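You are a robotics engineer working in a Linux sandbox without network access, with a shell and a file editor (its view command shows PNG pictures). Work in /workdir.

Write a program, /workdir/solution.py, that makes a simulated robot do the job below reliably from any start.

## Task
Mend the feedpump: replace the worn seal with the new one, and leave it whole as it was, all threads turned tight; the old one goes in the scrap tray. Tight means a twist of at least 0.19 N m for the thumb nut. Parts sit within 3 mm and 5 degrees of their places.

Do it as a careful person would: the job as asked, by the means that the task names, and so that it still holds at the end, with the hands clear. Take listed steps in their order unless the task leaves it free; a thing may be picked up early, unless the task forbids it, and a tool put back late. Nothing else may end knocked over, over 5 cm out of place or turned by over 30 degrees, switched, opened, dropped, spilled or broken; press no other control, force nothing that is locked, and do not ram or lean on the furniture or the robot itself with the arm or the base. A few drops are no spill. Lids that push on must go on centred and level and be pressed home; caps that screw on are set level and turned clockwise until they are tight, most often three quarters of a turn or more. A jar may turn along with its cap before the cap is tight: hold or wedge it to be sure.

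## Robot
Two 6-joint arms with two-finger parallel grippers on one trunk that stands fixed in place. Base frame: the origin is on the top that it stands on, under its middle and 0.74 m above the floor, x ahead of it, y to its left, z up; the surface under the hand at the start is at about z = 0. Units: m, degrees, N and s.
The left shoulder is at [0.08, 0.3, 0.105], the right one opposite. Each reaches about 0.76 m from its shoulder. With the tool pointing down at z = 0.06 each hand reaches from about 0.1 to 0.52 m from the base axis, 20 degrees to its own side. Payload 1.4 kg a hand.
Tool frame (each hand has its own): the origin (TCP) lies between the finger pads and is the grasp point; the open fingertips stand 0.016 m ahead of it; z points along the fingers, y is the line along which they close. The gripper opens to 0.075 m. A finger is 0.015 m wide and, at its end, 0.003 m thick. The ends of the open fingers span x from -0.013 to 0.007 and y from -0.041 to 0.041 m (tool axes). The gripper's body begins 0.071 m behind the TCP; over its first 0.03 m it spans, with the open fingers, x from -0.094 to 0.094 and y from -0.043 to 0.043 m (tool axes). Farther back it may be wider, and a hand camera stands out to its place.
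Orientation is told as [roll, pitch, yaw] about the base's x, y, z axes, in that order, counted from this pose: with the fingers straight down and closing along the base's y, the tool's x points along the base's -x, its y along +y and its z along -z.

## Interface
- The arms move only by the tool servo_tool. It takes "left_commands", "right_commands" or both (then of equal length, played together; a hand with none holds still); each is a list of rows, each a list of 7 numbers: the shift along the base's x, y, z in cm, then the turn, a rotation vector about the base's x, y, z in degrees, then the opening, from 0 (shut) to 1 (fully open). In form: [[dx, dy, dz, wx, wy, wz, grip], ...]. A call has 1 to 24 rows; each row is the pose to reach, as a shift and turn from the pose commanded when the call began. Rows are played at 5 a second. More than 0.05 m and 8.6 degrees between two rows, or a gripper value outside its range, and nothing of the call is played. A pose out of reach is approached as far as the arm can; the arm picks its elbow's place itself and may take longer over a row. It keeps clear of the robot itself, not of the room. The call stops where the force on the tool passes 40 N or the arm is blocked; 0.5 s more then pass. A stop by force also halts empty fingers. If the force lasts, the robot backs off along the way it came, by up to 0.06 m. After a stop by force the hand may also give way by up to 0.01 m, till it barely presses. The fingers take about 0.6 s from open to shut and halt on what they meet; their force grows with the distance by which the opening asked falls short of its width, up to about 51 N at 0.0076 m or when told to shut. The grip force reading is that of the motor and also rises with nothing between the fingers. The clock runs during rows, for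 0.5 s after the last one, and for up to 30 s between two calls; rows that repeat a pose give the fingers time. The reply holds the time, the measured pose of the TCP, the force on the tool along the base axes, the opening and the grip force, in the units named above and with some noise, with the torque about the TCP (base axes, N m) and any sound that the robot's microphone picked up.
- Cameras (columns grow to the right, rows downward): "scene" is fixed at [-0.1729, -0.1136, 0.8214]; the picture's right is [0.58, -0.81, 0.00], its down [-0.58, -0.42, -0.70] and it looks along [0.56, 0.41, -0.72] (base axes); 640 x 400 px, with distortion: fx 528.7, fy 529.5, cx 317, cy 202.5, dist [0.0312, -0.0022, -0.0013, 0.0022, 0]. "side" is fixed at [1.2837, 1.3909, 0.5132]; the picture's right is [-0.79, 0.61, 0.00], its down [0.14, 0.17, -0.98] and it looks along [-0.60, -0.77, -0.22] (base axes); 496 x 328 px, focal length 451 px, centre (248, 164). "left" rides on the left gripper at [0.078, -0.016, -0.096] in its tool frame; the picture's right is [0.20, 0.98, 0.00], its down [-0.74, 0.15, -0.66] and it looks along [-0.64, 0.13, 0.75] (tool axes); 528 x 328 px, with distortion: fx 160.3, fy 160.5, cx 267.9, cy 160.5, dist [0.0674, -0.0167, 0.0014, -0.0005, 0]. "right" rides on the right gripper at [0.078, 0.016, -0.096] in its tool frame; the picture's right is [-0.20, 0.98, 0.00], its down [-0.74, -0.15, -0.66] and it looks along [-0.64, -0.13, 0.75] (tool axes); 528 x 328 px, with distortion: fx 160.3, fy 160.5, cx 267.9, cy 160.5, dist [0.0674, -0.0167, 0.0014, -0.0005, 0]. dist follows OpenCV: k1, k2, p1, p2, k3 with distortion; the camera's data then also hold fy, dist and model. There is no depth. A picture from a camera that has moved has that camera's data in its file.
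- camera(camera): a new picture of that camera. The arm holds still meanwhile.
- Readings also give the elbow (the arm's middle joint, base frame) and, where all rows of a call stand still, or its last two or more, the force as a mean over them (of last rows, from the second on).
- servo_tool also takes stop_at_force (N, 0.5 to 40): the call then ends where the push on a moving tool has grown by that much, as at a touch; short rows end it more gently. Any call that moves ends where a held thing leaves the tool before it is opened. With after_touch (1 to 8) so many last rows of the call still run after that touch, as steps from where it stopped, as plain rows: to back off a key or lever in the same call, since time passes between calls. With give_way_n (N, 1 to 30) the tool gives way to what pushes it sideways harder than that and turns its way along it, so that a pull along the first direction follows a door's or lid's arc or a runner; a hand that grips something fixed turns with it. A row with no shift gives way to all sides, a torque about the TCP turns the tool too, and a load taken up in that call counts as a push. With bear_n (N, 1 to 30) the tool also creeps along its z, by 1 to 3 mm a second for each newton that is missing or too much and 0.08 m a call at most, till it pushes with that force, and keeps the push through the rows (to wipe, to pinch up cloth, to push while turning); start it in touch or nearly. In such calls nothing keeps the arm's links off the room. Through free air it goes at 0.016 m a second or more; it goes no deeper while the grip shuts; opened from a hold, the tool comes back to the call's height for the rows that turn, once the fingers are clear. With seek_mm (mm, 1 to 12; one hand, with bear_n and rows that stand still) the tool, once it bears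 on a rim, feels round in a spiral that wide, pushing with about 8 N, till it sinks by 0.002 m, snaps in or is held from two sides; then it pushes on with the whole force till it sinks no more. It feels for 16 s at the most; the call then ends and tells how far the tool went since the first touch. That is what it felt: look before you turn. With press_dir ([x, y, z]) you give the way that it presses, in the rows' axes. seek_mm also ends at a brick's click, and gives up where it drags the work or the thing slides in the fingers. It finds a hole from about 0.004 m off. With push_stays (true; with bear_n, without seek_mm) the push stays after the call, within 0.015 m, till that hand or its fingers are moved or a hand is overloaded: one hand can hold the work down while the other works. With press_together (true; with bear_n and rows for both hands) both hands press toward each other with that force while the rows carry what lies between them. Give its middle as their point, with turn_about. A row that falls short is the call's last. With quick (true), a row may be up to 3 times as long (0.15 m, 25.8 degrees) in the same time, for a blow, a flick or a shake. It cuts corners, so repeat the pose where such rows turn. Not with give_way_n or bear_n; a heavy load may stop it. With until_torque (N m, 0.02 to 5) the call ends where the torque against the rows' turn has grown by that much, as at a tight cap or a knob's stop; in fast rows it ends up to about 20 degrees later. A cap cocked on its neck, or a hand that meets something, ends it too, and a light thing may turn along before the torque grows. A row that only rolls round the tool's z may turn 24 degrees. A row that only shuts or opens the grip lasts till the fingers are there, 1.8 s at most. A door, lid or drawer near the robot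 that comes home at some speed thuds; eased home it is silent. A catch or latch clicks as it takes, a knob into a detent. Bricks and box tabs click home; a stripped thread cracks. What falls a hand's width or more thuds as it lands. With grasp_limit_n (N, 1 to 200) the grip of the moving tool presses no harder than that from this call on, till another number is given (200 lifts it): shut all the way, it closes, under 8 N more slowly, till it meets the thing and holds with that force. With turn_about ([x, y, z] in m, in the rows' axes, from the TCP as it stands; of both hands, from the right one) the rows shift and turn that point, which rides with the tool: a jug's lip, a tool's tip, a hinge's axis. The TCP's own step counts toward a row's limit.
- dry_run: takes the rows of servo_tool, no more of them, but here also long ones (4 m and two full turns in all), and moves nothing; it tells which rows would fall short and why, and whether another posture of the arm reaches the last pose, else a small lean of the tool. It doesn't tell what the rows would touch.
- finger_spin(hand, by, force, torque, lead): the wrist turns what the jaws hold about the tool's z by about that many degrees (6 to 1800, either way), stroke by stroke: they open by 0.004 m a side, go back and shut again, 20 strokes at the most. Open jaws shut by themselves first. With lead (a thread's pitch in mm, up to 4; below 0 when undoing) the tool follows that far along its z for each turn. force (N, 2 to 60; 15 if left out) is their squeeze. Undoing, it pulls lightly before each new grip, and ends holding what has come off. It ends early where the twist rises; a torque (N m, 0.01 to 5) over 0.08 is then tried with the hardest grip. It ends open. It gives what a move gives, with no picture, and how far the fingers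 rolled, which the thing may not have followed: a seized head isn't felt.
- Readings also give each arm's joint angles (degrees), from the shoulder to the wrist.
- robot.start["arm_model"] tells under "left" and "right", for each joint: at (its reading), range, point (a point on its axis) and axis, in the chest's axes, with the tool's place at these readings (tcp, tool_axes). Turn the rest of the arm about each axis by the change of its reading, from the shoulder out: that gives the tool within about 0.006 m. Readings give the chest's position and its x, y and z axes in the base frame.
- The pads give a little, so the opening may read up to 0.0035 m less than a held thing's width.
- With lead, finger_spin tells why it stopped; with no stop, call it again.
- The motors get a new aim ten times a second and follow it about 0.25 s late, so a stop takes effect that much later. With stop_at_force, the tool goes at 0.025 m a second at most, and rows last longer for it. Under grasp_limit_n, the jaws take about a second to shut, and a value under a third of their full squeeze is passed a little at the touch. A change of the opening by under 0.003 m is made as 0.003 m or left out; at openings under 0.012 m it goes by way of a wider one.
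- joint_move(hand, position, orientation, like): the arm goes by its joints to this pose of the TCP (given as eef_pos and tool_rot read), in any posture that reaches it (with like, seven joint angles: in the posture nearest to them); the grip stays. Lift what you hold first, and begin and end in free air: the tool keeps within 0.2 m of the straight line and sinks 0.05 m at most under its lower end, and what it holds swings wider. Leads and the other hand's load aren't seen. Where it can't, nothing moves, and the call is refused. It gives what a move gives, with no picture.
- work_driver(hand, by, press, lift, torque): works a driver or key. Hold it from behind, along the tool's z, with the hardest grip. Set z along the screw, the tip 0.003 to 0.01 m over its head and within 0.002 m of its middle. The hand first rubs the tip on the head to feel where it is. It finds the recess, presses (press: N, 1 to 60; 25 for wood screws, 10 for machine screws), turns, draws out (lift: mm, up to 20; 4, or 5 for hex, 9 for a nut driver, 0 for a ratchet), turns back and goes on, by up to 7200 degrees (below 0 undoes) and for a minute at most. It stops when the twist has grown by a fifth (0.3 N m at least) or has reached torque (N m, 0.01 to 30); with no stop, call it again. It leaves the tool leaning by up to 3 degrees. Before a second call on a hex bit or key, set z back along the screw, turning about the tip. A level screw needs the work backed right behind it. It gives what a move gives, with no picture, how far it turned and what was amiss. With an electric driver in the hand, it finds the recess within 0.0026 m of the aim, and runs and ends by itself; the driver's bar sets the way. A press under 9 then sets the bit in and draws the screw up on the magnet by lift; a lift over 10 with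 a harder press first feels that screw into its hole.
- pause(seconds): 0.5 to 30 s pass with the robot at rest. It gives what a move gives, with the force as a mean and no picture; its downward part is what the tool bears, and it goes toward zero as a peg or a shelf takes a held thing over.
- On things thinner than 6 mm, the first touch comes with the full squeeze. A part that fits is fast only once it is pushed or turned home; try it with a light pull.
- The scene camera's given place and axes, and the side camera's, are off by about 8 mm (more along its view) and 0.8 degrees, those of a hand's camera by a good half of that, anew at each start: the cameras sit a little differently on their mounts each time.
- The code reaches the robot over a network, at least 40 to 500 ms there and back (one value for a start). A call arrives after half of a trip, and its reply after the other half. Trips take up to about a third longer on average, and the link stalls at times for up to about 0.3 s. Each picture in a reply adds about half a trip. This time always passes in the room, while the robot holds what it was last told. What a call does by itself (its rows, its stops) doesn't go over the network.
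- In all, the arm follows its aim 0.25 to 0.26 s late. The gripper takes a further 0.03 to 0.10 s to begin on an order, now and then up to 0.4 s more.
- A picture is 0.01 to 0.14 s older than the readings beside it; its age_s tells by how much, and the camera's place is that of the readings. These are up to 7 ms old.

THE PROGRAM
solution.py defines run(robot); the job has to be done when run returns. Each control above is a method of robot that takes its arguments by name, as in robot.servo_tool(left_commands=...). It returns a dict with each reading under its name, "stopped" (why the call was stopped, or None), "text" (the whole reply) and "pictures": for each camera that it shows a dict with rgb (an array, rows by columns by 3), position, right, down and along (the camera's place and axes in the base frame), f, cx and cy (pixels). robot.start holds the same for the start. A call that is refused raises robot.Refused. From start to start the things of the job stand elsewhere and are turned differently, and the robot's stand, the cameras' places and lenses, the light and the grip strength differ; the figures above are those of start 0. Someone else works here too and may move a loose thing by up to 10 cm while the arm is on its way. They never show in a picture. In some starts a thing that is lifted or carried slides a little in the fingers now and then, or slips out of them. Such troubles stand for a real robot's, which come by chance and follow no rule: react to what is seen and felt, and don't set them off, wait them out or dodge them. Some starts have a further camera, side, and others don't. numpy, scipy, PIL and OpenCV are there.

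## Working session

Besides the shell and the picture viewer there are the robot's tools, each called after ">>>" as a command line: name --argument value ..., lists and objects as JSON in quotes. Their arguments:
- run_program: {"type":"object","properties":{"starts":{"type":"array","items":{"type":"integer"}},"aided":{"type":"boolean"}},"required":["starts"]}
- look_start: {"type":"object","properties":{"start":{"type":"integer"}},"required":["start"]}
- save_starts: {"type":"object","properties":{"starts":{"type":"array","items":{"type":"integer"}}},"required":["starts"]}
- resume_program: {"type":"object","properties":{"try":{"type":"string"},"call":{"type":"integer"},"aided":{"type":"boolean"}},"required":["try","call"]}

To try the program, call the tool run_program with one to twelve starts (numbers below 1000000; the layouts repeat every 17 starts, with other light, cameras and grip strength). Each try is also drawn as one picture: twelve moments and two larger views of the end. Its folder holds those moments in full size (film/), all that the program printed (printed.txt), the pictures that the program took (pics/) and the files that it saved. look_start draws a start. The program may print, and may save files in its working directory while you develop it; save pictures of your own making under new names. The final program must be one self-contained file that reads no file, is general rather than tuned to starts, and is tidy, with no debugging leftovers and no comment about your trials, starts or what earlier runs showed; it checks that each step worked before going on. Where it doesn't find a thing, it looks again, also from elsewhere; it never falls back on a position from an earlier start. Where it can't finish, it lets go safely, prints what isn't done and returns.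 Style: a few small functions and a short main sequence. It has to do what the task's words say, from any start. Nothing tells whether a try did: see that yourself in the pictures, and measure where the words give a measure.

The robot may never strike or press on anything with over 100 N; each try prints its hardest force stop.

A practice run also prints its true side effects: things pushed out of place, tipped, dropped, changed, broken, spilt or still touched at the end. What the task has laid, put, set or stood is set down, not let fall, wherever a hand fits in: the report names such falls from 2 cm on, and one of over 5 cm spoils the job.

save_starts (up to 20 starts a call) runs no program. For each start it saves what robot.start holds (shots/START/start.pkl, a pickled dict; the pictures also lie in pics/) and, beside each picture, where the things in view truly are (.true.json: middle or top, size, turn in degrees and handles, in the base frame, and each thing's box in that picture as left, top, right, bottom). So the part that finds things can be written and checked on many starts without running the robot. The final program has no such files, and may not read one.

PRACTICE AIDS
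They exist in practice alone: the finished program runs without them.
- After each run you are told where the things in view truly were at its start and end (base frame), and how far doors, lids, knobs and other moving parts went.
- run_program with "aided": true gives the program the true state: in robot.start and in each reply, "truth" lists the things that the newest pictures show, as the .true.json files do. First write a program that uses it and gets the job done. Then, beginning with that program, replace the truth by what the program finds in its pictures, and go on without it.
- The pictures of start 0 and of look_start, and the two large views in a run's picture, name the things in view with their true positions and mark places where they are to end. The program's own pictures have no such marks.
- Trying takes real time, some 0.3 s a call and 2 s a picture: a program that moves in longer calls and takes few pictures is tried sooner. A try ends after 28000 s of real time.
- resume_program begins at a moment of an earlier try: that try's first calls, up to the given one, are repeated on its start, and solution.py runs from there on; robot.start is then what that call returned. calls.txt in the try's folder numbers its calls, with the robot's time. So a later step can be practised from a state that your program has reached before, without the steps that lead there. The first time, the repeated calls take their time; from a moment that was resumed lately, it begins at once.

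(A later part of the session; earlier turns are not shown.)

```bash
cd /workdir && cat p9_dev.py; cat tmp/x2.py; cat tmp/d3.py; cat tmp/dr.py; cat tmp/ed.py; cat tmp/base.py
```

```text
# ======== dev harness
import pickle, os, sys, time, traceback, json
np.set_printoptions(precision=1, suppress=True, linewidth=220)
TXT=open('log.txt','w'); LOG=[]; CUR={}
def log(*a): print(*a,file=TXT,flush=True)
def where():
    f=sys._getframe(2); names=[]
    while f:
        n=f.f_code.co_name
        if n in('attempt','run'): break
        if n not in('wrapped','play','call','<lambda>','<genexpr>','take','fit','put_aside'): names.append(n)
        f=f.f_back
    return '/'.join(names[::-1])
def rel(T):
    j=CUR['job']; P=j.pump.at if j.pump.at is not None else np.eye(4); T=inv(P)@T
    return '%s%s'%(T[:3,3],Rotation.from_matrix(T[:3,:3]).as_euler('xyz',degrees=True))
class Rec:
    def __init__(s,robot): s.robot=robot; s.start=robot.start; s.Refused=robot.Refused; s.n=0; s.truth={}; s.t=0
    def __getattr__(s,name):
        def call(**k):
            w=where()
            try: r=getattr(s.robot,name)(**k)
            except s.Refused as e: log('REFUSED',w,e); raise
            s.n+=1; j=CUR['job']; a=j.arm
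            if name=='camera':
                LOG.append((s.n,w,r))
                tr={}
                for t in r.get('truth',[]) if not isinstance(r.get('truth'),dict) else r['truth'].get('things',[]):
                    if 'centre' in t: tr.setdefault(t['name'],[]).append(np.r_[1000*np.array(t['centre']),t['yaw'],t.get('tilt',0)])
                CUR.setdefault('seen',{}).update(tr); CUR['now']=tr
                if 'wash block' in tr: CUR['P']=pose((*tr['wash block'][0][:2],0),Z*tr['wash block'][0][3])
                ch=[]
                for n,v in tr.items():
                    v=np.array(sorted(v,key=lambda u:u[0]))
                    if n not in s.truth or s.truth[n].shape!=v.shape or np.abs(s.truth[n]-v).max()>0.9:
                        P=CUR.get('P',np.eye(4)); y=np.degrees(np.arctan2(P[1,0],P[0,0]))
                        ch.append('%s %s'%(n,' '.join(str(np.r_[carry(inv(P),u[:3]),(u[3]-y+180)%360-180,u[4]] if n!='wash block' else u) for u in v))); s.truth[n]=v
                log(s.n,'PIC',w,('| TRUTH '+'; '.join(ch)) if ch else '')
            elif a is not None:
                h=a.hand; a.note(r); s.t=r['t']
                extra=[l for l in r['text'].split('\n') if l and not l.startswith(('t:','left_','right_','chest','taken','stops so far')) and 'joints allow' not in l]
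                log(s.n,'t%.0f'%r['t'],w,rel(a.tool@DOWN),'F',np.array(r[h+'_contact_force']).round().astype(int),'w%.1f g%.0f'%(a.width,r[h+'_finger_force']),r['stopped'] or '',extra or '')
            return r
        return call
class Pk(pickle.Pickler):
    def persistent_id(s,o):
        if isinstance(o,Rec): return 'robot'
        if isinstance(o,type) and globals().get(o.__name__) is o and o.__name__ not in('Rotation',): return o.__name__
class Un(pickle.Unpickler):
    def persistent_load(s,k): return CUR['robot'] if k=='robot' else globals()[k]
def spy(owner,name,text):
    f=getattr(owner,name) if owner else globals()[name]
    def wrapped(*a,**k):
        r=f(*a,**k)
        try: log('     .',name,text(a,r))
        except Exception as e: log('     .',name,'?',e)
        return r
    setattr(owner,name,wrapped) if owner else globals().__setitem__(name,wrapped)
_fit=fit
def fit(view,solids,T,ways):
    r=_fit(view,solids,T,ways); CUR.setdefault('shares',[]).append(round(r[1],2)); CUR['last']=(view,solids,r[0]); return r
def shares(): return CUR.pop('shares',[])[-6:]
spy(Bench,'fit_pump',lambda a,r:'%.2f %s'%(r[1],shares() and difference(inv(r[0])@a[0].arm.tool,inv(a[2])@a[0].arm.tool)))
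spy(Job,'bring',lambda a,r:'%s %s'%(shares(),inv(a[0].grip)[:3,3]))
spy(Bench,'check',lambda a,r:'%s %s %s %s'%(a[1].name,r,shares(),rel(a[1].at)))
spy(Bench,'hunt',lambda a,r:'%s %s %s'%(a[1].name,shares(),rel(a[1].at)))
spy(Bench,'spot_pump',lambda a,r:'%s %s'%(a[0].pump.at[:2,3],shares()))
spy(Bench,'measure_pump',lambda a,r:'%s %d views, offsets %s'%(a[0].pump.at[:2,3],len(r),a[0].arm.offsets))
spy(Bench,'free_spot',lambda a,r:rel(r))
spy(Arm,'find_mount',lambda a,r:'%.2f %s'%(r,a[0].mount[:3,3]))
spy(Arm,'settle',lambda a,r:'lead %s miss %s'%(a[0].lead,difference(a[0].tool,a[1])))
spy(Arm,'touch_down',lambda a,r:'%.1f'%r)
spy(Job,'hold',lambda a,r:'%s part in tool %s'%(a[1].name,inv(a[0].grip)[:3,3]))
spy(Job,'align',lambda a,r:'%s %s in tool %s at %s'%(a[1].name,shares(),inv(a[0].grip)[:3,3],rel(a[0].arm.tool@inv(a[0].grip))))
spy(Job,'check_nut',lambda a,r:'%s %s'%(shares(),rel(CUR['last'][2])))
_play,_hold=Arm.play,Job.hold
def play(s,way,openings=None,**o):
    j=CUR['job']; d=CUR.get('drop')
    if d and j.held and s.opening==0 and not openings:
        k=next((k for k,a in enumerate(way) if norm(s.pose_at(a)[:3,3]-d[1])>d[0]),None)
        if k is not None:
            CUR['drop']=None; rest=(way+way[-1:]*2)[k:k+3]; log('INJECT',j.held.name,'%.0f'%d[0],rel(s.pose_at(way[k])@inv(j.grip)))
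            _play(s,way[:k]+rest,[0]*k+[j.held.width+3]*3); _play(s,[s.aim]*2,[0,0])
            s.sent,s.aim,s.lead,s.empty_lead=s.read,s.angles,np.zeros(6),np.zeros(6)
            raise Setback('the held thing left the tool (injected)')
    return _play(s,way,openings,**o)
def hold(j,part,at):
    _hold(j,part,at)
    if CUR.get('next_drop'): CUR['drop']=(CUR.pop('next_drop'),j.arm.tool[:3,3])
Arm.play,Job.hold=play,hold
_print=print
def print(*a,**k):
    _print(*a,**k)
    if 'file' not in k: _print('PRINT',*a,file=TXT,flush=True)
_attempt=attempt
def attempt(job,name,step):
    k=CUR['k']=CUR.get('k',-1)+1
    if k<CUR['first']: return True
    if k>CUR['stop']: raise SystemError('stop')
    log('==== step',k,name,'call',job.robot.n,'cpu %.0f'%time.process_time())
    with open('state%d.pkl'%k,'wb') as f: Pk(f).dump((job,job.robot.n,k))
    if k==7 and CUR['cfg'].get('rehearse'):
        rng=np.random.default_rng(int(abs(job.arm.offsets[1])*1e4))
        for part in (job.nuts[rng.integers(2)],job.head):
            if part not in job.things: continue
            true=part.at; a=rng.uniform(0,6.3); n0=job.robot.n
            try: job.hunt(part,pose((85*np.cos(a),85*np.sin(a),0))@true); log('REHEARSE',part.name,difference(part.at,true),job.robot.n-n0)
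            except Setback as e: log('REHEARSE',e)
            part.at=true
    return _attempt(job,name,step)
_Job,_run=Job,run
def run(robot):
    rec=CUR['robot']=Rec(robot); cfg=json.load(open('/workdir/dev.json')); CUR['first'],CUR['stop'],CUR['cfg']=0,cfg.get('stop',99),cfg
    if cfg.get('state'):
        job,rec.n,CUR['first']=Un(open(cfg['state'],'rb')).load()
    else: job=_Job(rec)
    CUR['job']=job; init=_Job.__init__
    _Job.__init__=lambda s,r:(s.__dict__.update(job.__dict__),CUR.__setitem__('job',s),None)[-1]
    try:
        if cfg.get('code'): exec(open(cfg['code']).read(),globals(),dict(job=job))
        else: _run(rec)
    except Exception as e:
        log(traceback.format_exc()); _print('EXC',repr(e))
        with open('state_end.pkl','wb') as f: Pk(f).dump((CUR['job'],rec.n,CUR.get('k',0)))
        try: CUR['job'].arm.look(); rec.camera(camera='scene')
        except Exception as e: pass
    log('END call',rec.n,'t',rec.t,'cpu %.0f'%time.process_time())
    pickle.dump([(n,w,{k:v for k,v in r.items() if k!='text'}) for n,w,r in LOG],open('pics.pkl','wb'))
def experiment(j):
    j.begin(); arm=j.arm; rng=np.random.default_rng(int(abs(arm.offsets[1])*1e4))
    n=0
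    for part in (*j.nuts,j.bar,j.head,j.collar,j.worn_seal):
        loose=False
        for tries in range(3):
            if part in j.nuts and not loose:
                j.unscrew(part); arm.touch_down(j.pump.at@part.seat@j.grip,5); j.leave_fitted(); loose=True
            CUR['next_drop']=rng.uniform(30,105) if tries<2 else None
            try:
                j.grasp(part); j.lift(part.post+12-j.held_at()[2,3])
                j.scrap(part) if part is j.worn_seal else j.put_aside(part)
                CUR['drop']=None; break
            except Setback as e: log('SETBACK',e)
            if not j.slipped(): return
            last=j.held_at(); j.held=None; arm.open(75); arm.rise(max(10,200-arm.tool[2,3]))
            j.obstacles.append(Thing('maybe',[Box(45,30,0,part.post+part.height+8)],at=j.pump.at))
            mid=j.pump.at[:3,3]; got=None; n0=j.robot.n
            def truth():
                c=[np.r_[carry(j.pump.at@inv(CUR['P']),u[:3]),u[3:]] for u in CUR['now'].get(part.name,[])]
                others=[o.at[:3,3] if o in j.things else carry(j.pump.at,o.home[:3,3]) for o in j.nuts if o is not part and part in j.nuts]
                c=[u for u in c if all(norm(u[:2]-o[:2])>9 for o in others)]
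                return c[0] if c else None
            def see(point,swing,hs):
                tools=(arm.leaned(arm.above(point,h,swing)) for h in hs)
                T=next((T for T in tools if arm.margin(T)>1 and j.room(j.hand(T,75))>12),None)
                if T is None or not j.route(T,8): return None
                j.travel(T,8); j.look(); return truth()
            for swing in (0,90,-90):
                t=see(mid,swing,(170,185,200,215)); got=t if t is not None else got
            for p in [carry(j.pump.at,(0,-110,0)),carry(j.pump.at,(-120,0,0)),carry(j.pump.at,(120,0,0))]:
                if got is not None: break
                got=see(p,0,(120,160,200))
            if got is not None and got[2]<100:
                for swing in (0,90,-90): see(got[:3],swing,(100,130,160,190))
            j.obstacles.pop(); n+=1
            with open('drop%d.pkl'%n,'wb') as f: Pk(f).dump((j,j.robot.n,0))
            if got is None: log('DROP',n,part.name,'lost',n0,j.robot.n); break
            q=carry(inv(j.pump.at),got[:3]); log('DROP',n,part.name,'hand',carry(inv(j.pump.at),last[:3,3]),'->',q,'tilt',got[4],'calls',n0,j.robot.n)
            if norm(q[:2]-part.seat[:2,3])<4 and got[4]<6 and abs(q[2]-part.height/2-part.seat[2,3])<3:
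                j.set_fitted(j.fitted+[part]); continue
            if q[2]>60 and part is not j.worn_seal:
                return
            part.at=pose((*got[:2],0),Z*got[3]); j.things.append(part); break
experiment(job)
exec(open('/workdir/tmp/dr.py').read())
half=int(sys.argv[1]); only=sys.argv[2:]
D=drops('024'); runs=sorted({d['run'] for d in D}); res=[]
for d in D:
    key=d['run'][9:]+'.%d'%d['n']
    if runs.index(d['run'])%2!=half or d['at'][2]<0 or only and key not in only: continue
    j0,vs=load(d); RB.start=None; j=Job(RB); j.arm=j0.arm; j.pump.at=j0.pump.at; j.tray.at=j0.tray.at; j.obstacles=j0.obstacles
    A=lambda q:[*q.nuts,q.bar,q.head,q.collar,q.worn_seal,q.new_seal]; M=dict(zip(A(j0),A(j)))
    for o,p in M.items(): p.at=o.at
    j.things=[j.pump,j.tray]+[M[o] for o in j0.things if o in M]; j.set_fitted([M[o] for o in j0.fitted])
    part=next(p for p in A(j) if p.name==d['name'] and p not in j.things and p not in j.fitted)
    for v in vs: v.screens=v.screens[:1]+j.others()
    near=j.pump.at@pose(d['hand']); t0=time.time(); C=[]
    for v in vs: C+=j.sightings(v,part,near)
    out=[]
    for T,s,usual in C:
        sh=[j.evidence(v,part,*follow(v,part.solids,T,freedom(2,1.5,part.middle))) for v in vs]
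        q=inv(j.pump.at)@T; out.append((carry(q,part.middle),np.degrees(np.arccos(np.clip(q[2,2],-1,1))),usual,np.array(sh),s))
    out.sort(key=lambda o:-np.sort(o[3])[-3:].sum()*o[2]); res.append((key,d,out))
    sym=lambda a:min(a,180-a) if part not in j.nuts else a
    good=lambda o:norm(o[0]-d['at'])<9 and abs(sym(o[1])-sym(d['tilt']))<15
    g=next((o for o in out if good(o)),None); b=next((o for o in out if not good(o)),None)
    f=lambda o:'-' if o is None else '%s t%.0f u%.2f %.2f'%((o[0]-d['at']).round().astype(int),o[1],o[2],np.sort(o[3])[-3:].sum()*o[2])
    print('OK ' if out and good(out[0]) else 'BAD',key,d['name'].split()[1],'z%d t%d'%(d['at'][2],d['tilt']),'|',f(g),'|',f(b),'| %d %.0fs'%(len(C),time.time()-t0),flush=True)
pickle.dump(res,open('/workdir/tmp/d3_%d.pkl'%half,'wb'))
exec(open('/workdir/tmp/lp.py').read())
import re
def drops(batch):
    out=[]
    for d in sorted(glob.glob(f'/workdir/runs/{batch}_start*')):
        for l in open(d+'/log.txt'):
            m=re.match(r'DROP (\d+) (\w+ \w+) hand \[(.*?)\] -> \[(.*?)\] tilt (\S+) calls (\d+) (\d+)',l)
            if m: out.append(dict(run=d.split('/')[-1],n=int(m[1]),name=m[2],hand=np.array(m[3].split(),float),at=np.array(m[4].split(),float),tilt=float(m[5]),a=int(m[6]),b=int(m[7])))
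    return out
_P={}
def load(d):
    j=Un(open(f"/workdir/runs/{d['run']}/drop{d['n']}.pkl",'rb')).load()[0]
    if d['run'] not in _P: _P.clear(); _P[d['run']]=pics(d['run'])
    P=_P[d['run']]; j.arm.width=75
    return j,[view(j,P,n) for n in P if d['a']<n<=d['b']]
def edit(f,*pairs):
    s=open('/workdir/'+f).read()
    for a,b in pairs:
        assert s.count(a)==1,(f,a,s.count(a))
        s=s.replace(a,b)
    open('/workdir/'+f,'w').write(s)
def swap(f,name,new):
    """replace a def (any indent) by new text"""
    import re
    L=open('/workdir/'+f).read().split('\n'); idx=[i for i,l in enumerate(L) if re.match(r'\s*def %s\('%name,l)]
    assert len(idx)==1,(name,idx); i=idx[0]; ind=len(L[i])-len(L[i].lstrip()); k=i+1
    while k<len(L) and (not L[k].strip() or len(L[k])-len(L[k].lstrip())>ind): k+=1
    while not L[k-1].strip(): k-=1
    L[i:k]=new.strip('\n').split('\n') if new else []
    open('/workdir/'+f,'w').write('\n'.join(L))
import sys; sys.path.insert(0,'/workdir')
import os
for _f in ('p1_shapes','p2_view','p3_things','p4_arm','p5_job'):
    if os.path.exists('/workdir/'+_f+'.py'): exec(open('/workdir/'+_f+'.py').read())
import pickle,glob,json,time
from mont import mont,plot
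np.set_printoptions(precision=2, suppress=True, linewidth=200)
def shot(s):
    st=pickle.load(open(f'/workdir/shots/{s}/start.pkl','rb')); tr={}
    for f in glob.glob(f'/workdir/shots/{s}/pics/*.true.json')+glob.glob(f'/workdir/shots/{s%17}/pics/*.true.json'):
        for t in json.load(open(f))['things']:
            if 'centre' in t: tr.setdefault(t['name'],pose((t['centre'][0]*1000,t['centre'][1]*1000,0),(0,0,t['yaw'])))
    tr['pump']=tr.get('wash block',tr.get('pump head'))
    return st,tr
def draw(v,items,s=5,box=None,half=80,g=0.7):
    pts=[v.project(carry(T,e[:,:3])) for e,T in items]
    if box is None:
        c=np.vstack(pts); c=(c.min(0)+c.max(0))/2
    else: c=np.array(box)
    o=np.clip((c-half).astype(int),0,v.size-2*half)
    a=v.rgb[o[1]:o[1]+2*half,o[0]:o[0]+2*half,::-1]; a=(255*(a/255.)**g).astype(np.uint8)
    a=cv2.resize(a,None,fx=s,fy=s,interpolation=cv2.INTER_CUBIC)
    for p,col in zip(pts,[(0,0,255),(0,255,0),(255,0,0),(0,255,255),(255,0,255)]*3):
        for q in (p-o+.5)*s-.5: cv2.circle(a,(int(q[0]*16),int(q[1]*16)),14,col,-1,cv2.LINE_AA,4)
    return a
```

```bash
cd /workdir && echo '{}' > dev.json && cd tmp && cat L.sh S.sh lp.py && grep -h DROP ../runs/024_start*/log.txt | awk '{$1="";$2="";print}' | sed 's/calls.*//' | sort | cut -c1-110; cat d3_0.txt d3_1.txt | sort -k3,3 | cut -c1-120
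```

```text
# usage: L.sh run fromcall tocall [cut]
awk -v a=$2 -v b=$3 '{ if ($1 ~ /^[0-9]+$/) n=$1; if (n>=a && n<=b) print }' /workdir/runs/$1/log.txt | sed 's/approach\///; s/settle\/ease/settle/; s/look\/look//; s/; the commanded pose is now the measured one//; s/   */ /g' | grep -vE "${5:-zzzz}" | cut -c1-${4:-170}
# summary of a batch: S.sh 019
for d in /workdir/runs/$1_start*; do echo "-- $(basename $d) $(tail -1 $d/log.txt)"; awk '{ if ($1 ~ /^[0-9]+$/) n=$1; if ($1=="====") k=$3; if (k>0 && ($1=="PRINT" || $2=="hunt" || $0 ~ /check .* False/ || $0 ~ /out of reach, app/ || $0 ~ /REFUSED/) && $0 !~ /Not done|whole again/) print k, n, $0 }' $d/log.txt | sed 's/   */ /g' | cut -c1-${2:-130} | uniq -f2 | head -${3:-8}; done
exec(open('/workdir/tmp/base.py').read())
class Un(pickle.Unpickler):
    def persistent_load(s,k): return RB if k=='robot' else globals()[k]
class R: pass
RB=R()
def state(run,k): return Un(open(f'/workdir/runs/{run}/state{k}.pkl','rb')).load()[0]
def pics(run): return {n:(w,r) for n,w,r in pickle.load(open(f'/workdir/runs/{run}/pics.pkl','rb'))}
def view(j,P,n):
    RB.camera=lambda camera:P[n][1]
    return j.look()
def rgb(P,n,g=0.7):
    a=next(iter(P[n][1]['pictures'].values()))['rgb'][...,::-1]; a=(255*(a/255.)**g).astype(np.uint8); cv2.putText(a,str(n),(5,20),0,.6,(0,0,255),2); return a
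  clamp bar hand [ -0.1 -0.3 157.6] -> [ -0. -0. 107.] tilt 0.0 
  clamp bar hand [ -0.2 -0.4 136. ] -> [ 0.7 0.7 107. ] tilt 0.0 
  clamp bar hand [ -0.2 0.5 148.3] -> [ 0. 0. 107.] tilt 0.0 
  clamp bar hand [ -0.3 1.6 138.6] -> [ 0. 0. 107.] tilt 0.0 
  clamp bar hand [ -0.4 0.5 137.5] -> [ 0.7 -0.7 107. ] tilt 0.0 
  clamp bar hand [ -0.4 1.7 173.4] -> [ 0. 0. 107.] tilt 0.0 
  clamp bar hand [ -0.5 1.3 139.6] -> [ 0.7 0.7 107. ] tilt 0.0 
  clamp bar hand [ -1.4 3.5 185.8] -> [-48.8 101.1 5. ] tilt 180.0 
  clamp bar hand [ -30.5 -106.2 52.6] -> [-32.5 -89.1 12. ] tilt 11.0 
  clamp bar hand [ 58.2 -61.7 107.4] -> [ 50.9 -75. 5. ] tilt 180.0 
  clamp bar hand [-44.1 -54.5 127.2] -> [ -30.4 -112.4 5. ] tilt 0.0 
  clamp bar hand [-71.5 -73.9 82.4] -> [ -74.2 -167.6 5. ] tilt 180.0 
  pump head hand [ -0.2 1.6 134.3] -> [ 0. 0. 82.] tilt 0.0 
  pump head hand [ -0.4 -0.7 109.7] -> [ 0. 0. 82.] tilt 0.0 
  pump head hand [ -0.4 0.4 134.3] -> [ 0.7 -0.7 82. ] tilt 0.0 
  pump head hand [ -0.6 1.5 135. ] -> [-0.7 -0.7 82. ] tilt 0.0 
  pump head hand [ -1. 1. 135.6] -> [-0. 0. 82.] tilt 0.0 
  pump head hand [ -4.1 2.9 179.8] -> [ -3.5 3.5 141. ] tilt 11.0 
  pump head hand [ -4.3 4.4 154.2] -> [ 0. -1.4 82. ] tilt 0.0 
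  pump head hand [ -4.6 4.2 165.3] -> [ -2.1 4.9 134. ] tilt 7.0 
  pump head hand [ -5.1 5.4 175.2] -> [-0. 0. 82.] tilt 0.0 
  pump head hand [ 0.1 1.6 135.9] -> [-0.7 -0.7 82. ] tilt 0.0 
  pump head hand [ 0.7 1.3 134.9] -> [-0. -0. 82.] tilt 0.0 
  pump head hand [ 14.5 -60.8 158.9] -> [ -29.7 -164. 25. ] tilt 18.0 
  pump head hand [-79.2 -46.4 146. ] -> [-116.7 -79.9 20. ] tilt 0.0 
  seal collar hand [ -0.6 3.8 194.4] -> [ 36.8 137.2 5. ] tilt 0.0 
  seal collar hand [ -1.3 0.4 151.3] -> [-137.9 113.8 5. ] tilt 180.0 
  seal collar hand [ -1.3 0.9 194.3] -> [ 1.4 -0. 95. ] tilt 22.0 
  seal collar hand [ -1.3 1.2 133.3] -> [-0. 0. 85.] tilt 0.0 
  seal collar hand [ -3.1 4. 193.3] -> [-166.2 125.2 5. ] tilt 180.0 
  seal collar hand [-61.4 -98.9 56.6] -> [-78.5 -72.8 11. ] tilt 90.0 
  thumb nut hand [ -0.2 -99.1 66.3] -> [ 2.1 -78.5 7. ] tilt 0.0 
  thumb nut hand [ -0.3 -99.9 66.5] -> [ -4.9 -84.1 7. ] tilt 0.0 
  thumb nut hand [ 0.5 -92.7 74. ] -> [ 2.1 -72.8 7. ] tilt 0.0 
  thumb nut hand [ 1. -99.3 65.3] -> [ 3.5 -78.5 7. ] tilt 0.0 
  thumb nut hand [ 1.6 -87.3 80.3] -> [ -1.4 -99. 7. ] tilt 0.0 
  thumb nut hand [ 1.8 -85.3 82.5] -> [-19.1 -99.7 7. ] tilt 180.0 
  thumb nut hand [ 2.1 -78.7 89. ] -> [ 24. -206.5 7. ] tilt 180.0 
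  thumb nut hand [ 26.4 2.6 169.7] -> [ 26.2 0.7 127. ] tilt 25.0 
  thumb nut hand [ 3.9 -91.6 67.6] -> [ 9. -80. 7.] tilt 0.0 
  thumb nut hand [ 36. -85.7 81.1] -> [ 26.9 -70.7 7. ] tilt 0.0 
  thumb nut hand [ 38.6 -93.4 36.4] -> [ 61.5 -88.4 7. ] tilt 180.0 
  thumb nut hand [ 5.7 -85.5 75.7] -> [ 6.4 -75.7 7. ] tilt 0.0 
  thumb nut hand [ 53.1 -87.3 68.2] -> [ 68.6 -67.2 7. ] tilt 180.0 
  thumb nut hand [-29.1 0.9 168.1] -> [-29.7 1.4 128. ] tilt 29.0 
  thumb nut hand [-56. -70.4 90.2] -> [-53. -54.4 15. ] tilt 0.0 
  thumb nut hand [-56.2 -50.7 116.6] -> [-1716.1 475.9 -727. ] tilt 90.0 
  thumb nut hand [-56.6 -82.6 75.7] -> [ -28.3 -282.8 7. ] tilt 0.0 
  thumb nut hand [-56.8 -85.5 67.8] -> [ 29.7 -275.8 13. ] tilt 90.0 
  worn seal hand [ -0.2 3.3 103.5] -> [-0. 0. 75.] tilt 0.0 
  worn seal hand [ -1.1 3. 158.3] -> [-115.3 125.2 11. ] tilt 90.0 
  worn seal hand [ 92.8 26.7 120.7] -> [ 66.5 -14.1 13. ] tilt 0.0 
  worn seal hand [101.3 22.1 117.9] -> [82.7 16.3 13. ] tilt 180.0 
OK  0.3 bar z107 t0 | [ 2  0 -1] t0 u1.00 1.71 | [ 4  2 10] t10 u0.85 1.16 | 12 23s
OK  0.4 bar z5 t180 | [ 7 -2 -1] t0 u1.00 2.35 | [ 7 -1  1] t17 u0.85 1.88 | 31 68s
OK  1.3 bar z107 t0 | [-1  0 -1] t0 u1.00 1.96 | [ 5  1 13] t12 u0.85 1.23 | 9 22s
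OK  1.4 bar z107 t0 | [ 0  0 -1] t0 u1.00 1.79 | [4 3 9] t8 u0.85 1.26 | 9 23s
OK  14.3 bar z107 t0 | [1 1 0] t0 u1.00 1.97 | [ 5  4 13] t10 u0.85 1.29 | 11 23s
OK  14.4 bar z5 t180 | [-1 -1  0] t0 u1.00 2.71 | [ 1 -1  5] t17 u0.85 2.05 | 40 52s
OK  2.3 bar z107 t0 | [2 1 0] t0 u1.00 1.31 | [11  6 26] t18 u0.85 0.63 | 3 19s
OK  2.4 bar z5 t0 | [ 0 -1 -1] t0 u1.00 2.01 | [1 0 0] t24 u0.85 1.58 | 13 53s
OK  3.3 bar z12 t11 | [ 4 -1 -7] t0 u1.00 2.40 | [ 3 -2 -9] t0 u1.00 2.33 | 11 57s
OK  4.3 bar z107 t0 | [1 1 0] t0 u1.00 1.54 | [ -64  214 -102] t32 u0.85 1.26 | 12 23s
OK  4.4 bar z107 t0 | [0 1 0] t0 u1.00 1.45 | [ 3 -2 11] t11 u0.85 1.05 | 10 22s
BAD 3.6 collar z85 t0 | - | - | 0 3s
OK  0.7 collar z5 t180 | [-1 -2 -2] t0 u1.00 2.63 | [-8 -3 -1] t0 u1.00 2.61 | 30 18s
OK  2.7 collar z5 t180 | [-2  4 -1] t0 u1.00 2.35 | [-1  6  5] t90 u0.95 1.72 | 30 18s
OK  3.7 collar z11 t90 | [-3  1  0] t90 u0.95 2.55 | [-2 -9 -7] t0 u1.00 1.36 | 23 15s
BAD 0.5 head z82 t0 | - | [11  4 42] t63 u0.85 0.77 | 6 19s
BAD 1.5 head z82 t0 | - | [ 3 -3 51] t4 u0.85 0.47 | 6 18s
BAD 2.5 head z82 t0 | - | [ 72  33 -61] t0 u1.00 0.31 | 2 19s
BAD 2.6 head z82 t0 | - | [-27 -94 -73] t29 u0.85 0.43 | 6 20s
BAD 3.4 head z82 t0 | - | [ 38 207 -69] t42 u0.85 1.23 | 15 23s
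BAD 3.5 head z82 t0 | - | [ 36 195 -48] t26 u0.85 1.15 | 13 23s
BAD 4.5 head z82 t0 | - | [ 98 247 -67] t13 u0.85 0.67 | 5 20s
OK  0.6 head z25 t18 | [ 6 -1  0] t18 u0.85 1.55 | [10 -2 -5] t0 u1.00 1.04 | 15 38s
OK  1.6 head z134 t7 | [2 1 0] t7 u0.85 1.97 | - | 9 20s
OK  14.5 head z141 t11 | [ 1  1 -1] t11 u0.85 2.06 | [-215   85 -118] t26 u0.85 0.67 | 10 20s
OK  4.6 head z20 t0 | [ 7 -2  0] t0 u1.00 2.13 | [112  71  93] t30 u0.85 0.69 | 10 37s
BAD 0.2 nut z7 t0 | [9 1 1] t0 u1.00 1.69 | [ 9 -1  0] t0 u1.00 1.70 | 17 19s
BAD 1.2 nut z13 t90 | - | [-187  195    0] t90 u0.95 0.73 | 7 10s
BAD 14.1 nut z7 t180 | [ 3 -1  0] t180 u0.95 2.28 | [ 4  1 -1] t0 u1.00 2.41 | 27 27s
BAD 8.1 nut z7 t180 | [-1 -1 -1] t180 u0.95 1.99 | [ 0  2 -1] t0 u1.00 2.21 | 25 25s
OK  0.1 nut z7 t0 | [ 3 -5  0] t0 u1.00 1.77 | [-1 -2  0] t180 u0.95 1.02 | 17 21s
OK  1.1 nut z7 t0 | [ 0  1 -1] t0 u1.00 2.19 | [-1  2  0] t180 u0.95 1.23 | 16 21s
OK  10.1 nut z127 t25 | [0 1 5] t25 u0.85 2.06 | [ -24  160 -113] t90 u0.95 0.93 | 13 9s
OK  14.2 nut z7 t0 | [0 2 0] t0 u1.00 2.43 | [1 2 0] t180 u0.95 1.42 | 12 21s
OK  15.1 nut z7 t0 | [-1  2  0] t0 u1.00 1.86 | [1 1 0] t180 u0.95 1.00 | 15 20s
OK  2.1 nut z7 t0 | [ 0  0 -1] t0 u1.00 2.05 | [-120  -14   -1] t0 u1.00 1.22 | 16 21s
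OK  2.2 nut z7 t180 | [0 1 0] t180 u0.95 1.53 | [-1  1 -1] t0 u1.00 1.46 | 13 19s
OK  3.1 nut z7 t0 | [ 0  3 -1] t0 u1.00 2.40 | [ 0 -2  0] t180 u0.95 1.38 | 25 26s
OK  3.2 nut z15 t0 | [-2  2  0] t0 u1.00 2.39 | [-4  2 -1] t180 u0.95 1.33 | 15 20s
OK  4.1 nut z7 t0 | [ 2 -1 -1] t0 u1.00 2.02 | [ 78 143   8] t0 u1.00 1.07 | 16 21s
OK  8.2 nut z128 t29 | [ 2 -1  2] t31 u0.85 2.03 | [  91  -85 -114] t0 u1.00 0.79 | 8 8s
OK  0.8 seal z13 t0 | [0 1 0] t0 u1.00 2.12 | [-45 127  -3] t90 u0.95 1.45 | 14 16s
OK  3.8 seal z13 t180 | [-1 -1  0] t0 u1.00 2.62 | [-3 -1  5] t90 u0.95 1.84 | 32 24s
```

```bash
cd /workdir/tmp && grep -n "PRINT\|====" ../runs/022_start40/log.txt | tail -22 | cut -c1-120; grep -n "hunt\|drag" ../runs/022_start40/log.txt | head -30 | cut -c1-170; cat pp.py
```

```text
70:PRINT take off the thumb nut: stopped in row 21 (left hand): the held thing left the tool; the commanded pose is now 
83:==== step 2 take off the thumb nut call 53 cpu 31
127:==== step 3 take off the clamp bar call 85 cpu 35
153:==== step 4 take off the pump head call 102 cpu 38
183:==== step 5 take off the seal collar call 122 cpu 40
209:==== step 6 scrap the worn seal call 139 cpu 44
236:==== step 7 fit the new seal call 156 cpu 52
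275:==== step 8 fit the seal collar call 181 cpu 57
310:==== step 9 fit the pump head call 203 cpu 62
331:PRINT fit the pump head: stopped in row 5 (left hand): the held thing left the tool; the commanded pose is now the m
398:==== step 10 fit the clamp bar call 262 cpu 82
444:==== step 11 fit a thumb nut call 292 cpu 87
546:PRINT fit a thumb nut: the thumb nut did not go on
592:==== step 12 screw it down call 381 cpu 113
630:==== step 13 fit a thumb nut call 413 cpu 116
666:PRINT fit a thumb nut: the fingers missed the thumb nut
682:PRINT fit a thumb nut: the fingers missed the thumb nut
698:PRINT fit a thumb nut: the fingers missed the thumb nut
714:PRINT fit a thumb nut: the fingers missed the thumb nut
730:PRINT fit a thumb nut: the fingers missed the thumb nut
731:==== step 14 let go call 482 cpu 137
736:PRINT Not done: fit a thumb nut, screw it down, tighten the other nut again, take the hand away
32:     . hunt scrap tray [0.91, 0.81, 0.9, 0.71, 0.46, 0.25] [192.8  10.6   0. ][0.  0.  0.6]
33:     . hunt new seal [0.94, 0.95] [ 46.5 -83.3   0. ][  0.    0.  -47.7]
74:46 t153 recover/hunt/lookouts/travel [-19.3 -75.1 124.6][  0.1  -0.5 143.6] F [-2  0  0] w49.0 g0  
75:47 PIC recover/hunt/lookouts/look/look | TRUTH thumb nut [-21.2 -69.3   7.   55.    0. ] [-28.3  -0.  117.    0.    0. ]
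76:48 t155 recover/hunt/lookouts/travel/move [-18.5 -76.5 129.9][  0.1  -0.1 143.7] F [-6 -2 -3] w49.0 g0  
77:49 t158 recover/hunt/lookouts/travel [-19.2 -75.2  98.8][   0.5   -0.  -126.4] F [4 1 2] w49.0 g0  
78:50 t159 recover/hunt/lookouts/travel/move [-18.4 -74.8  81.9][   0.    -0.  -126.5] F [2 0 1] w49.0 g0  
79:51 PIC recover/hunt/lookouts/look/look 
80:52 t165 recover/hunt/lookouts/travel [-19.9 -76.5 115.4][-0.6  0.1 54.9] F [ 0 -1 -1] w49.0 g0  
81:53 PIC recover/hunt/lookouts/look/look 
82:     . hunt thumb nut [0.0, 0.25, 0.57, 0.57, 0.37, 0.0] [-17.2 -69.5   0. ][  0.    0.  127.6]
335:221 t569 recover/hunt/lookouts/travel [-38.5 -69.4 120.8][  0.6  -0.6 145.6] F [-4 -2 -3] w68.5 g0  
336:222 PIC recover/hunt/lookouts/look/look | TRUTH pump head [ -41.  -124.5   20.     9.     0. ]; clamp bar [-119.5  -94.     5.    -8.     0. ]
337:223 t575 recover/hunt/lookouts/travel [-38.8 -67.3  77.8][   0.8   -0.3 -125.5] F [4 0 1] w68.5 g0  
338:224 PIC recover/hunt/lookouts/look/look 
339:225 t583 recover/hunt/lookouts/travel [-41.1 -69.5 114.9][-0.7  0.1 55.9] F [3 0 0] w68.5 g0  
340:226 PIC recover/hunt/lookouts/look/look | TRUTH worn seal [198.    2.8   9.  -15.    0. ]
341:     . hunt pump head [0.8, 0.3, 0.0, 0.34, 0.41, 0.71] [ -38.9 -124.9    0. ][0.  0.  8.9]
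631:414 t1035 pick_up/drag_clear/approach/travel/move [-25.5  -2.7 163.7][ -0.2  -4.3 136.5] F [ 1 -1  0] w0.0 g43  
632:415 t1037 pick_up/drag_clear/approach/travel [-12.2 -67.5 132.4][ -0.2 -19.4 156.9] F [3 0 1] w0.0 g42  
633:416 t1039 pick_up/drag_clear/approach/travel/move [-12.8 -67.8  47.9][ -0.5 -20.4 157. ] F [ 0 -1  2] w0.0 g42  
634:417 t1042 pick_up/drag_clear/approach/settle/ease [-13.3 -70.   42.8][ -0.  -20.  157.4] F [-1 -1  0] w0.0 g42  
636:418 PIC pick_up/drag_clear/look_at/look/look 
638:419 t1047 pick_up/drag_clear/touch_down/ease [-15.2 -70.   27.2][ -0.4 -20.7 158.1] F [1 0 2] w0.0 g42  
640:420 t1050 pick_up/drag_clear/move [ -15.8 -130.2   23.7][  0.3 -20.4 158.1] F [2 0 0] w0.0 g42  
641:421 t1052 pick_up/drag_clear/rise/move [ -14.1 -131.3   38.7][  0.4 -19.4 158.1] F [-1 -2 -3] w0.0 g42  
648:426 t1060 pick_up/look_at/hunt/lookouts/travel [ -14.2 -131.    75.4][  0.1   1.  154.7] F [ 1  1 -1] w38.0 g0  
649:427 PIC pick_up/look_at/hunt/lookouts/look/look 
650:428 t1065 pick_up/look_at/hunt/lookouts/travel [ -15.2 -129.5   79.7][   0.4    0.  -117.1] F [4 1 1] w38.0 g0  
651:429 PIC pick_up/look_at/hunt/lookouts/look/look 
exec(open('/workdir/tmp/lp.py').read())
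run=sys.argv[1]; P=pics(run); a,b=int(sys.argv[2]),int(sys.argv[3]); most=int(sys.argv[4]) if len(sys.argv)>4 else 9
ns=[n for n in P if a<=n<=b][:most]; print(ns)
ims=[cv2.resize(rgb(P,n),(528,328)) for n in ns]
cv2.imwrite('/workdir/tmp/o.png',np.vstack([np.hstack((ims+[0*ims[0]]*3)[i:i+3]) for i in range(0,len(ims),3)]))
```

```bash
cd /workdir/tmp && sh L.sh 022_start40 431 448 200; python3 pp.py 022_start40 433 441 3
```

```text
431 t1073 pick_up/travel/move [-19.8 -81.7 51.5][ 0.9 -23.9 84.2] F [0 1 2] w38.0 g0 
432 t1076 pick_up/settle [-18.2 -78.8 46.5][ 0.1 -24.1 83.8] F [-2 -1 1] w38.0 g0 
 . settle lead [-0.2 0. 0. -0. -0.1 -0.3] miss [ 0.4 0.2 1.3 0. -0.1 0.1]
433 PIC pick_up/look_at/ 
 . check thumb nut True [0.55, 0.55, 0.55] [-18.9 -74.2 0. ][ 0. 0. 143.7]
434 t1081 pick_up/touch_down/ease [-19.8 -78.9 14.7][ 0.1 -24.7 84.1] F [ 0 -1 2] w38.0 g0 
 . touch_down -2.5
435 PIC pick_up/ 
 . check thumb nut True [0.68, 0.68, 0.68] [-19.1 -71.5 -2.5][ 0. 0. 143.7]
436 t1085 pick_up/ease [-19.8 -78.3 15. ][ 0. -24.3 84. ] F [0 0 0] w38.0 g0 
437 t1086 pick_up/hold/shut [-20.7 -78. 15.4][ 0.1 -24.4 84.2] F [2 1 2] w35.0 g55 
438 t1087 pick_up/hold/open [-20.9 -78.3 15.5][ 0.1 -24.4 84.3] F [-1 0 0] w38.0 g0 
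PRINT fit a thumb nut: the fingers missed the thumb nut
439 t1089 recover/open [-20.9 -78.2 15.5][ 0.1 -24.4 84.3] F [0 0 0] w50.0 g0 
440 t1090 recover/rise/move [-18.2 -79.2 34.9][ -0.7 -24. 84.6] F [ 1 0 -1] w50.0 g0 
441 t1093 pick_up/travel/move [-19. -79. 45.7][ -0.6 -24.1 84.5] F [-1 1 -2] w38.0 g0 
442 t1094 pick_up/travel [-19.2 -77.9 45.4][ -0.4 -24.2 84.1] F [2 0 0] w38.0 g0 
443 t1097 pick_up/settle [-19.5 -78.5 44.8][ -0.2 -24. 83.8] F [-1 0 0] w38.0 g0 
 . settle lead [-0.1 -0. -0. -0.1 -0. -0.1] miss [-0.6 0.2 -0.4 -0.1 0.1 -0. ]
444 PIC pick_up/look_at/ 
 . check thumb nut True [0.5, 0.5, 0.5] [-18.9 -74.5 0. ][ 0. 0. 143.7]
445 t1102 pick_up/touch_down/ease [-20.9 -79.7 14.8][ 0.4 -24.3 83.6] F [ 1 -1 2] w37.7 g0 
 . touch_down -2.4
446 PIC pick_up/ 
 . check thumb nut True [0.7, 0.7, 0.7] [-19. -71.7 -2.4][ 0. 0. 143.7]
447 t1106 pick_up/ease [-20.3 -78.5 14.7][ 0.3 -24.1 83.6] F [-1 0 1] w37.7 g0 
448 t1107 pick_up/hold/shut [-20.9 -78.1 15.1][ 0.4 -24.2 83.7] F [0 1 1] w35.0 g55 
[433, 435]
```

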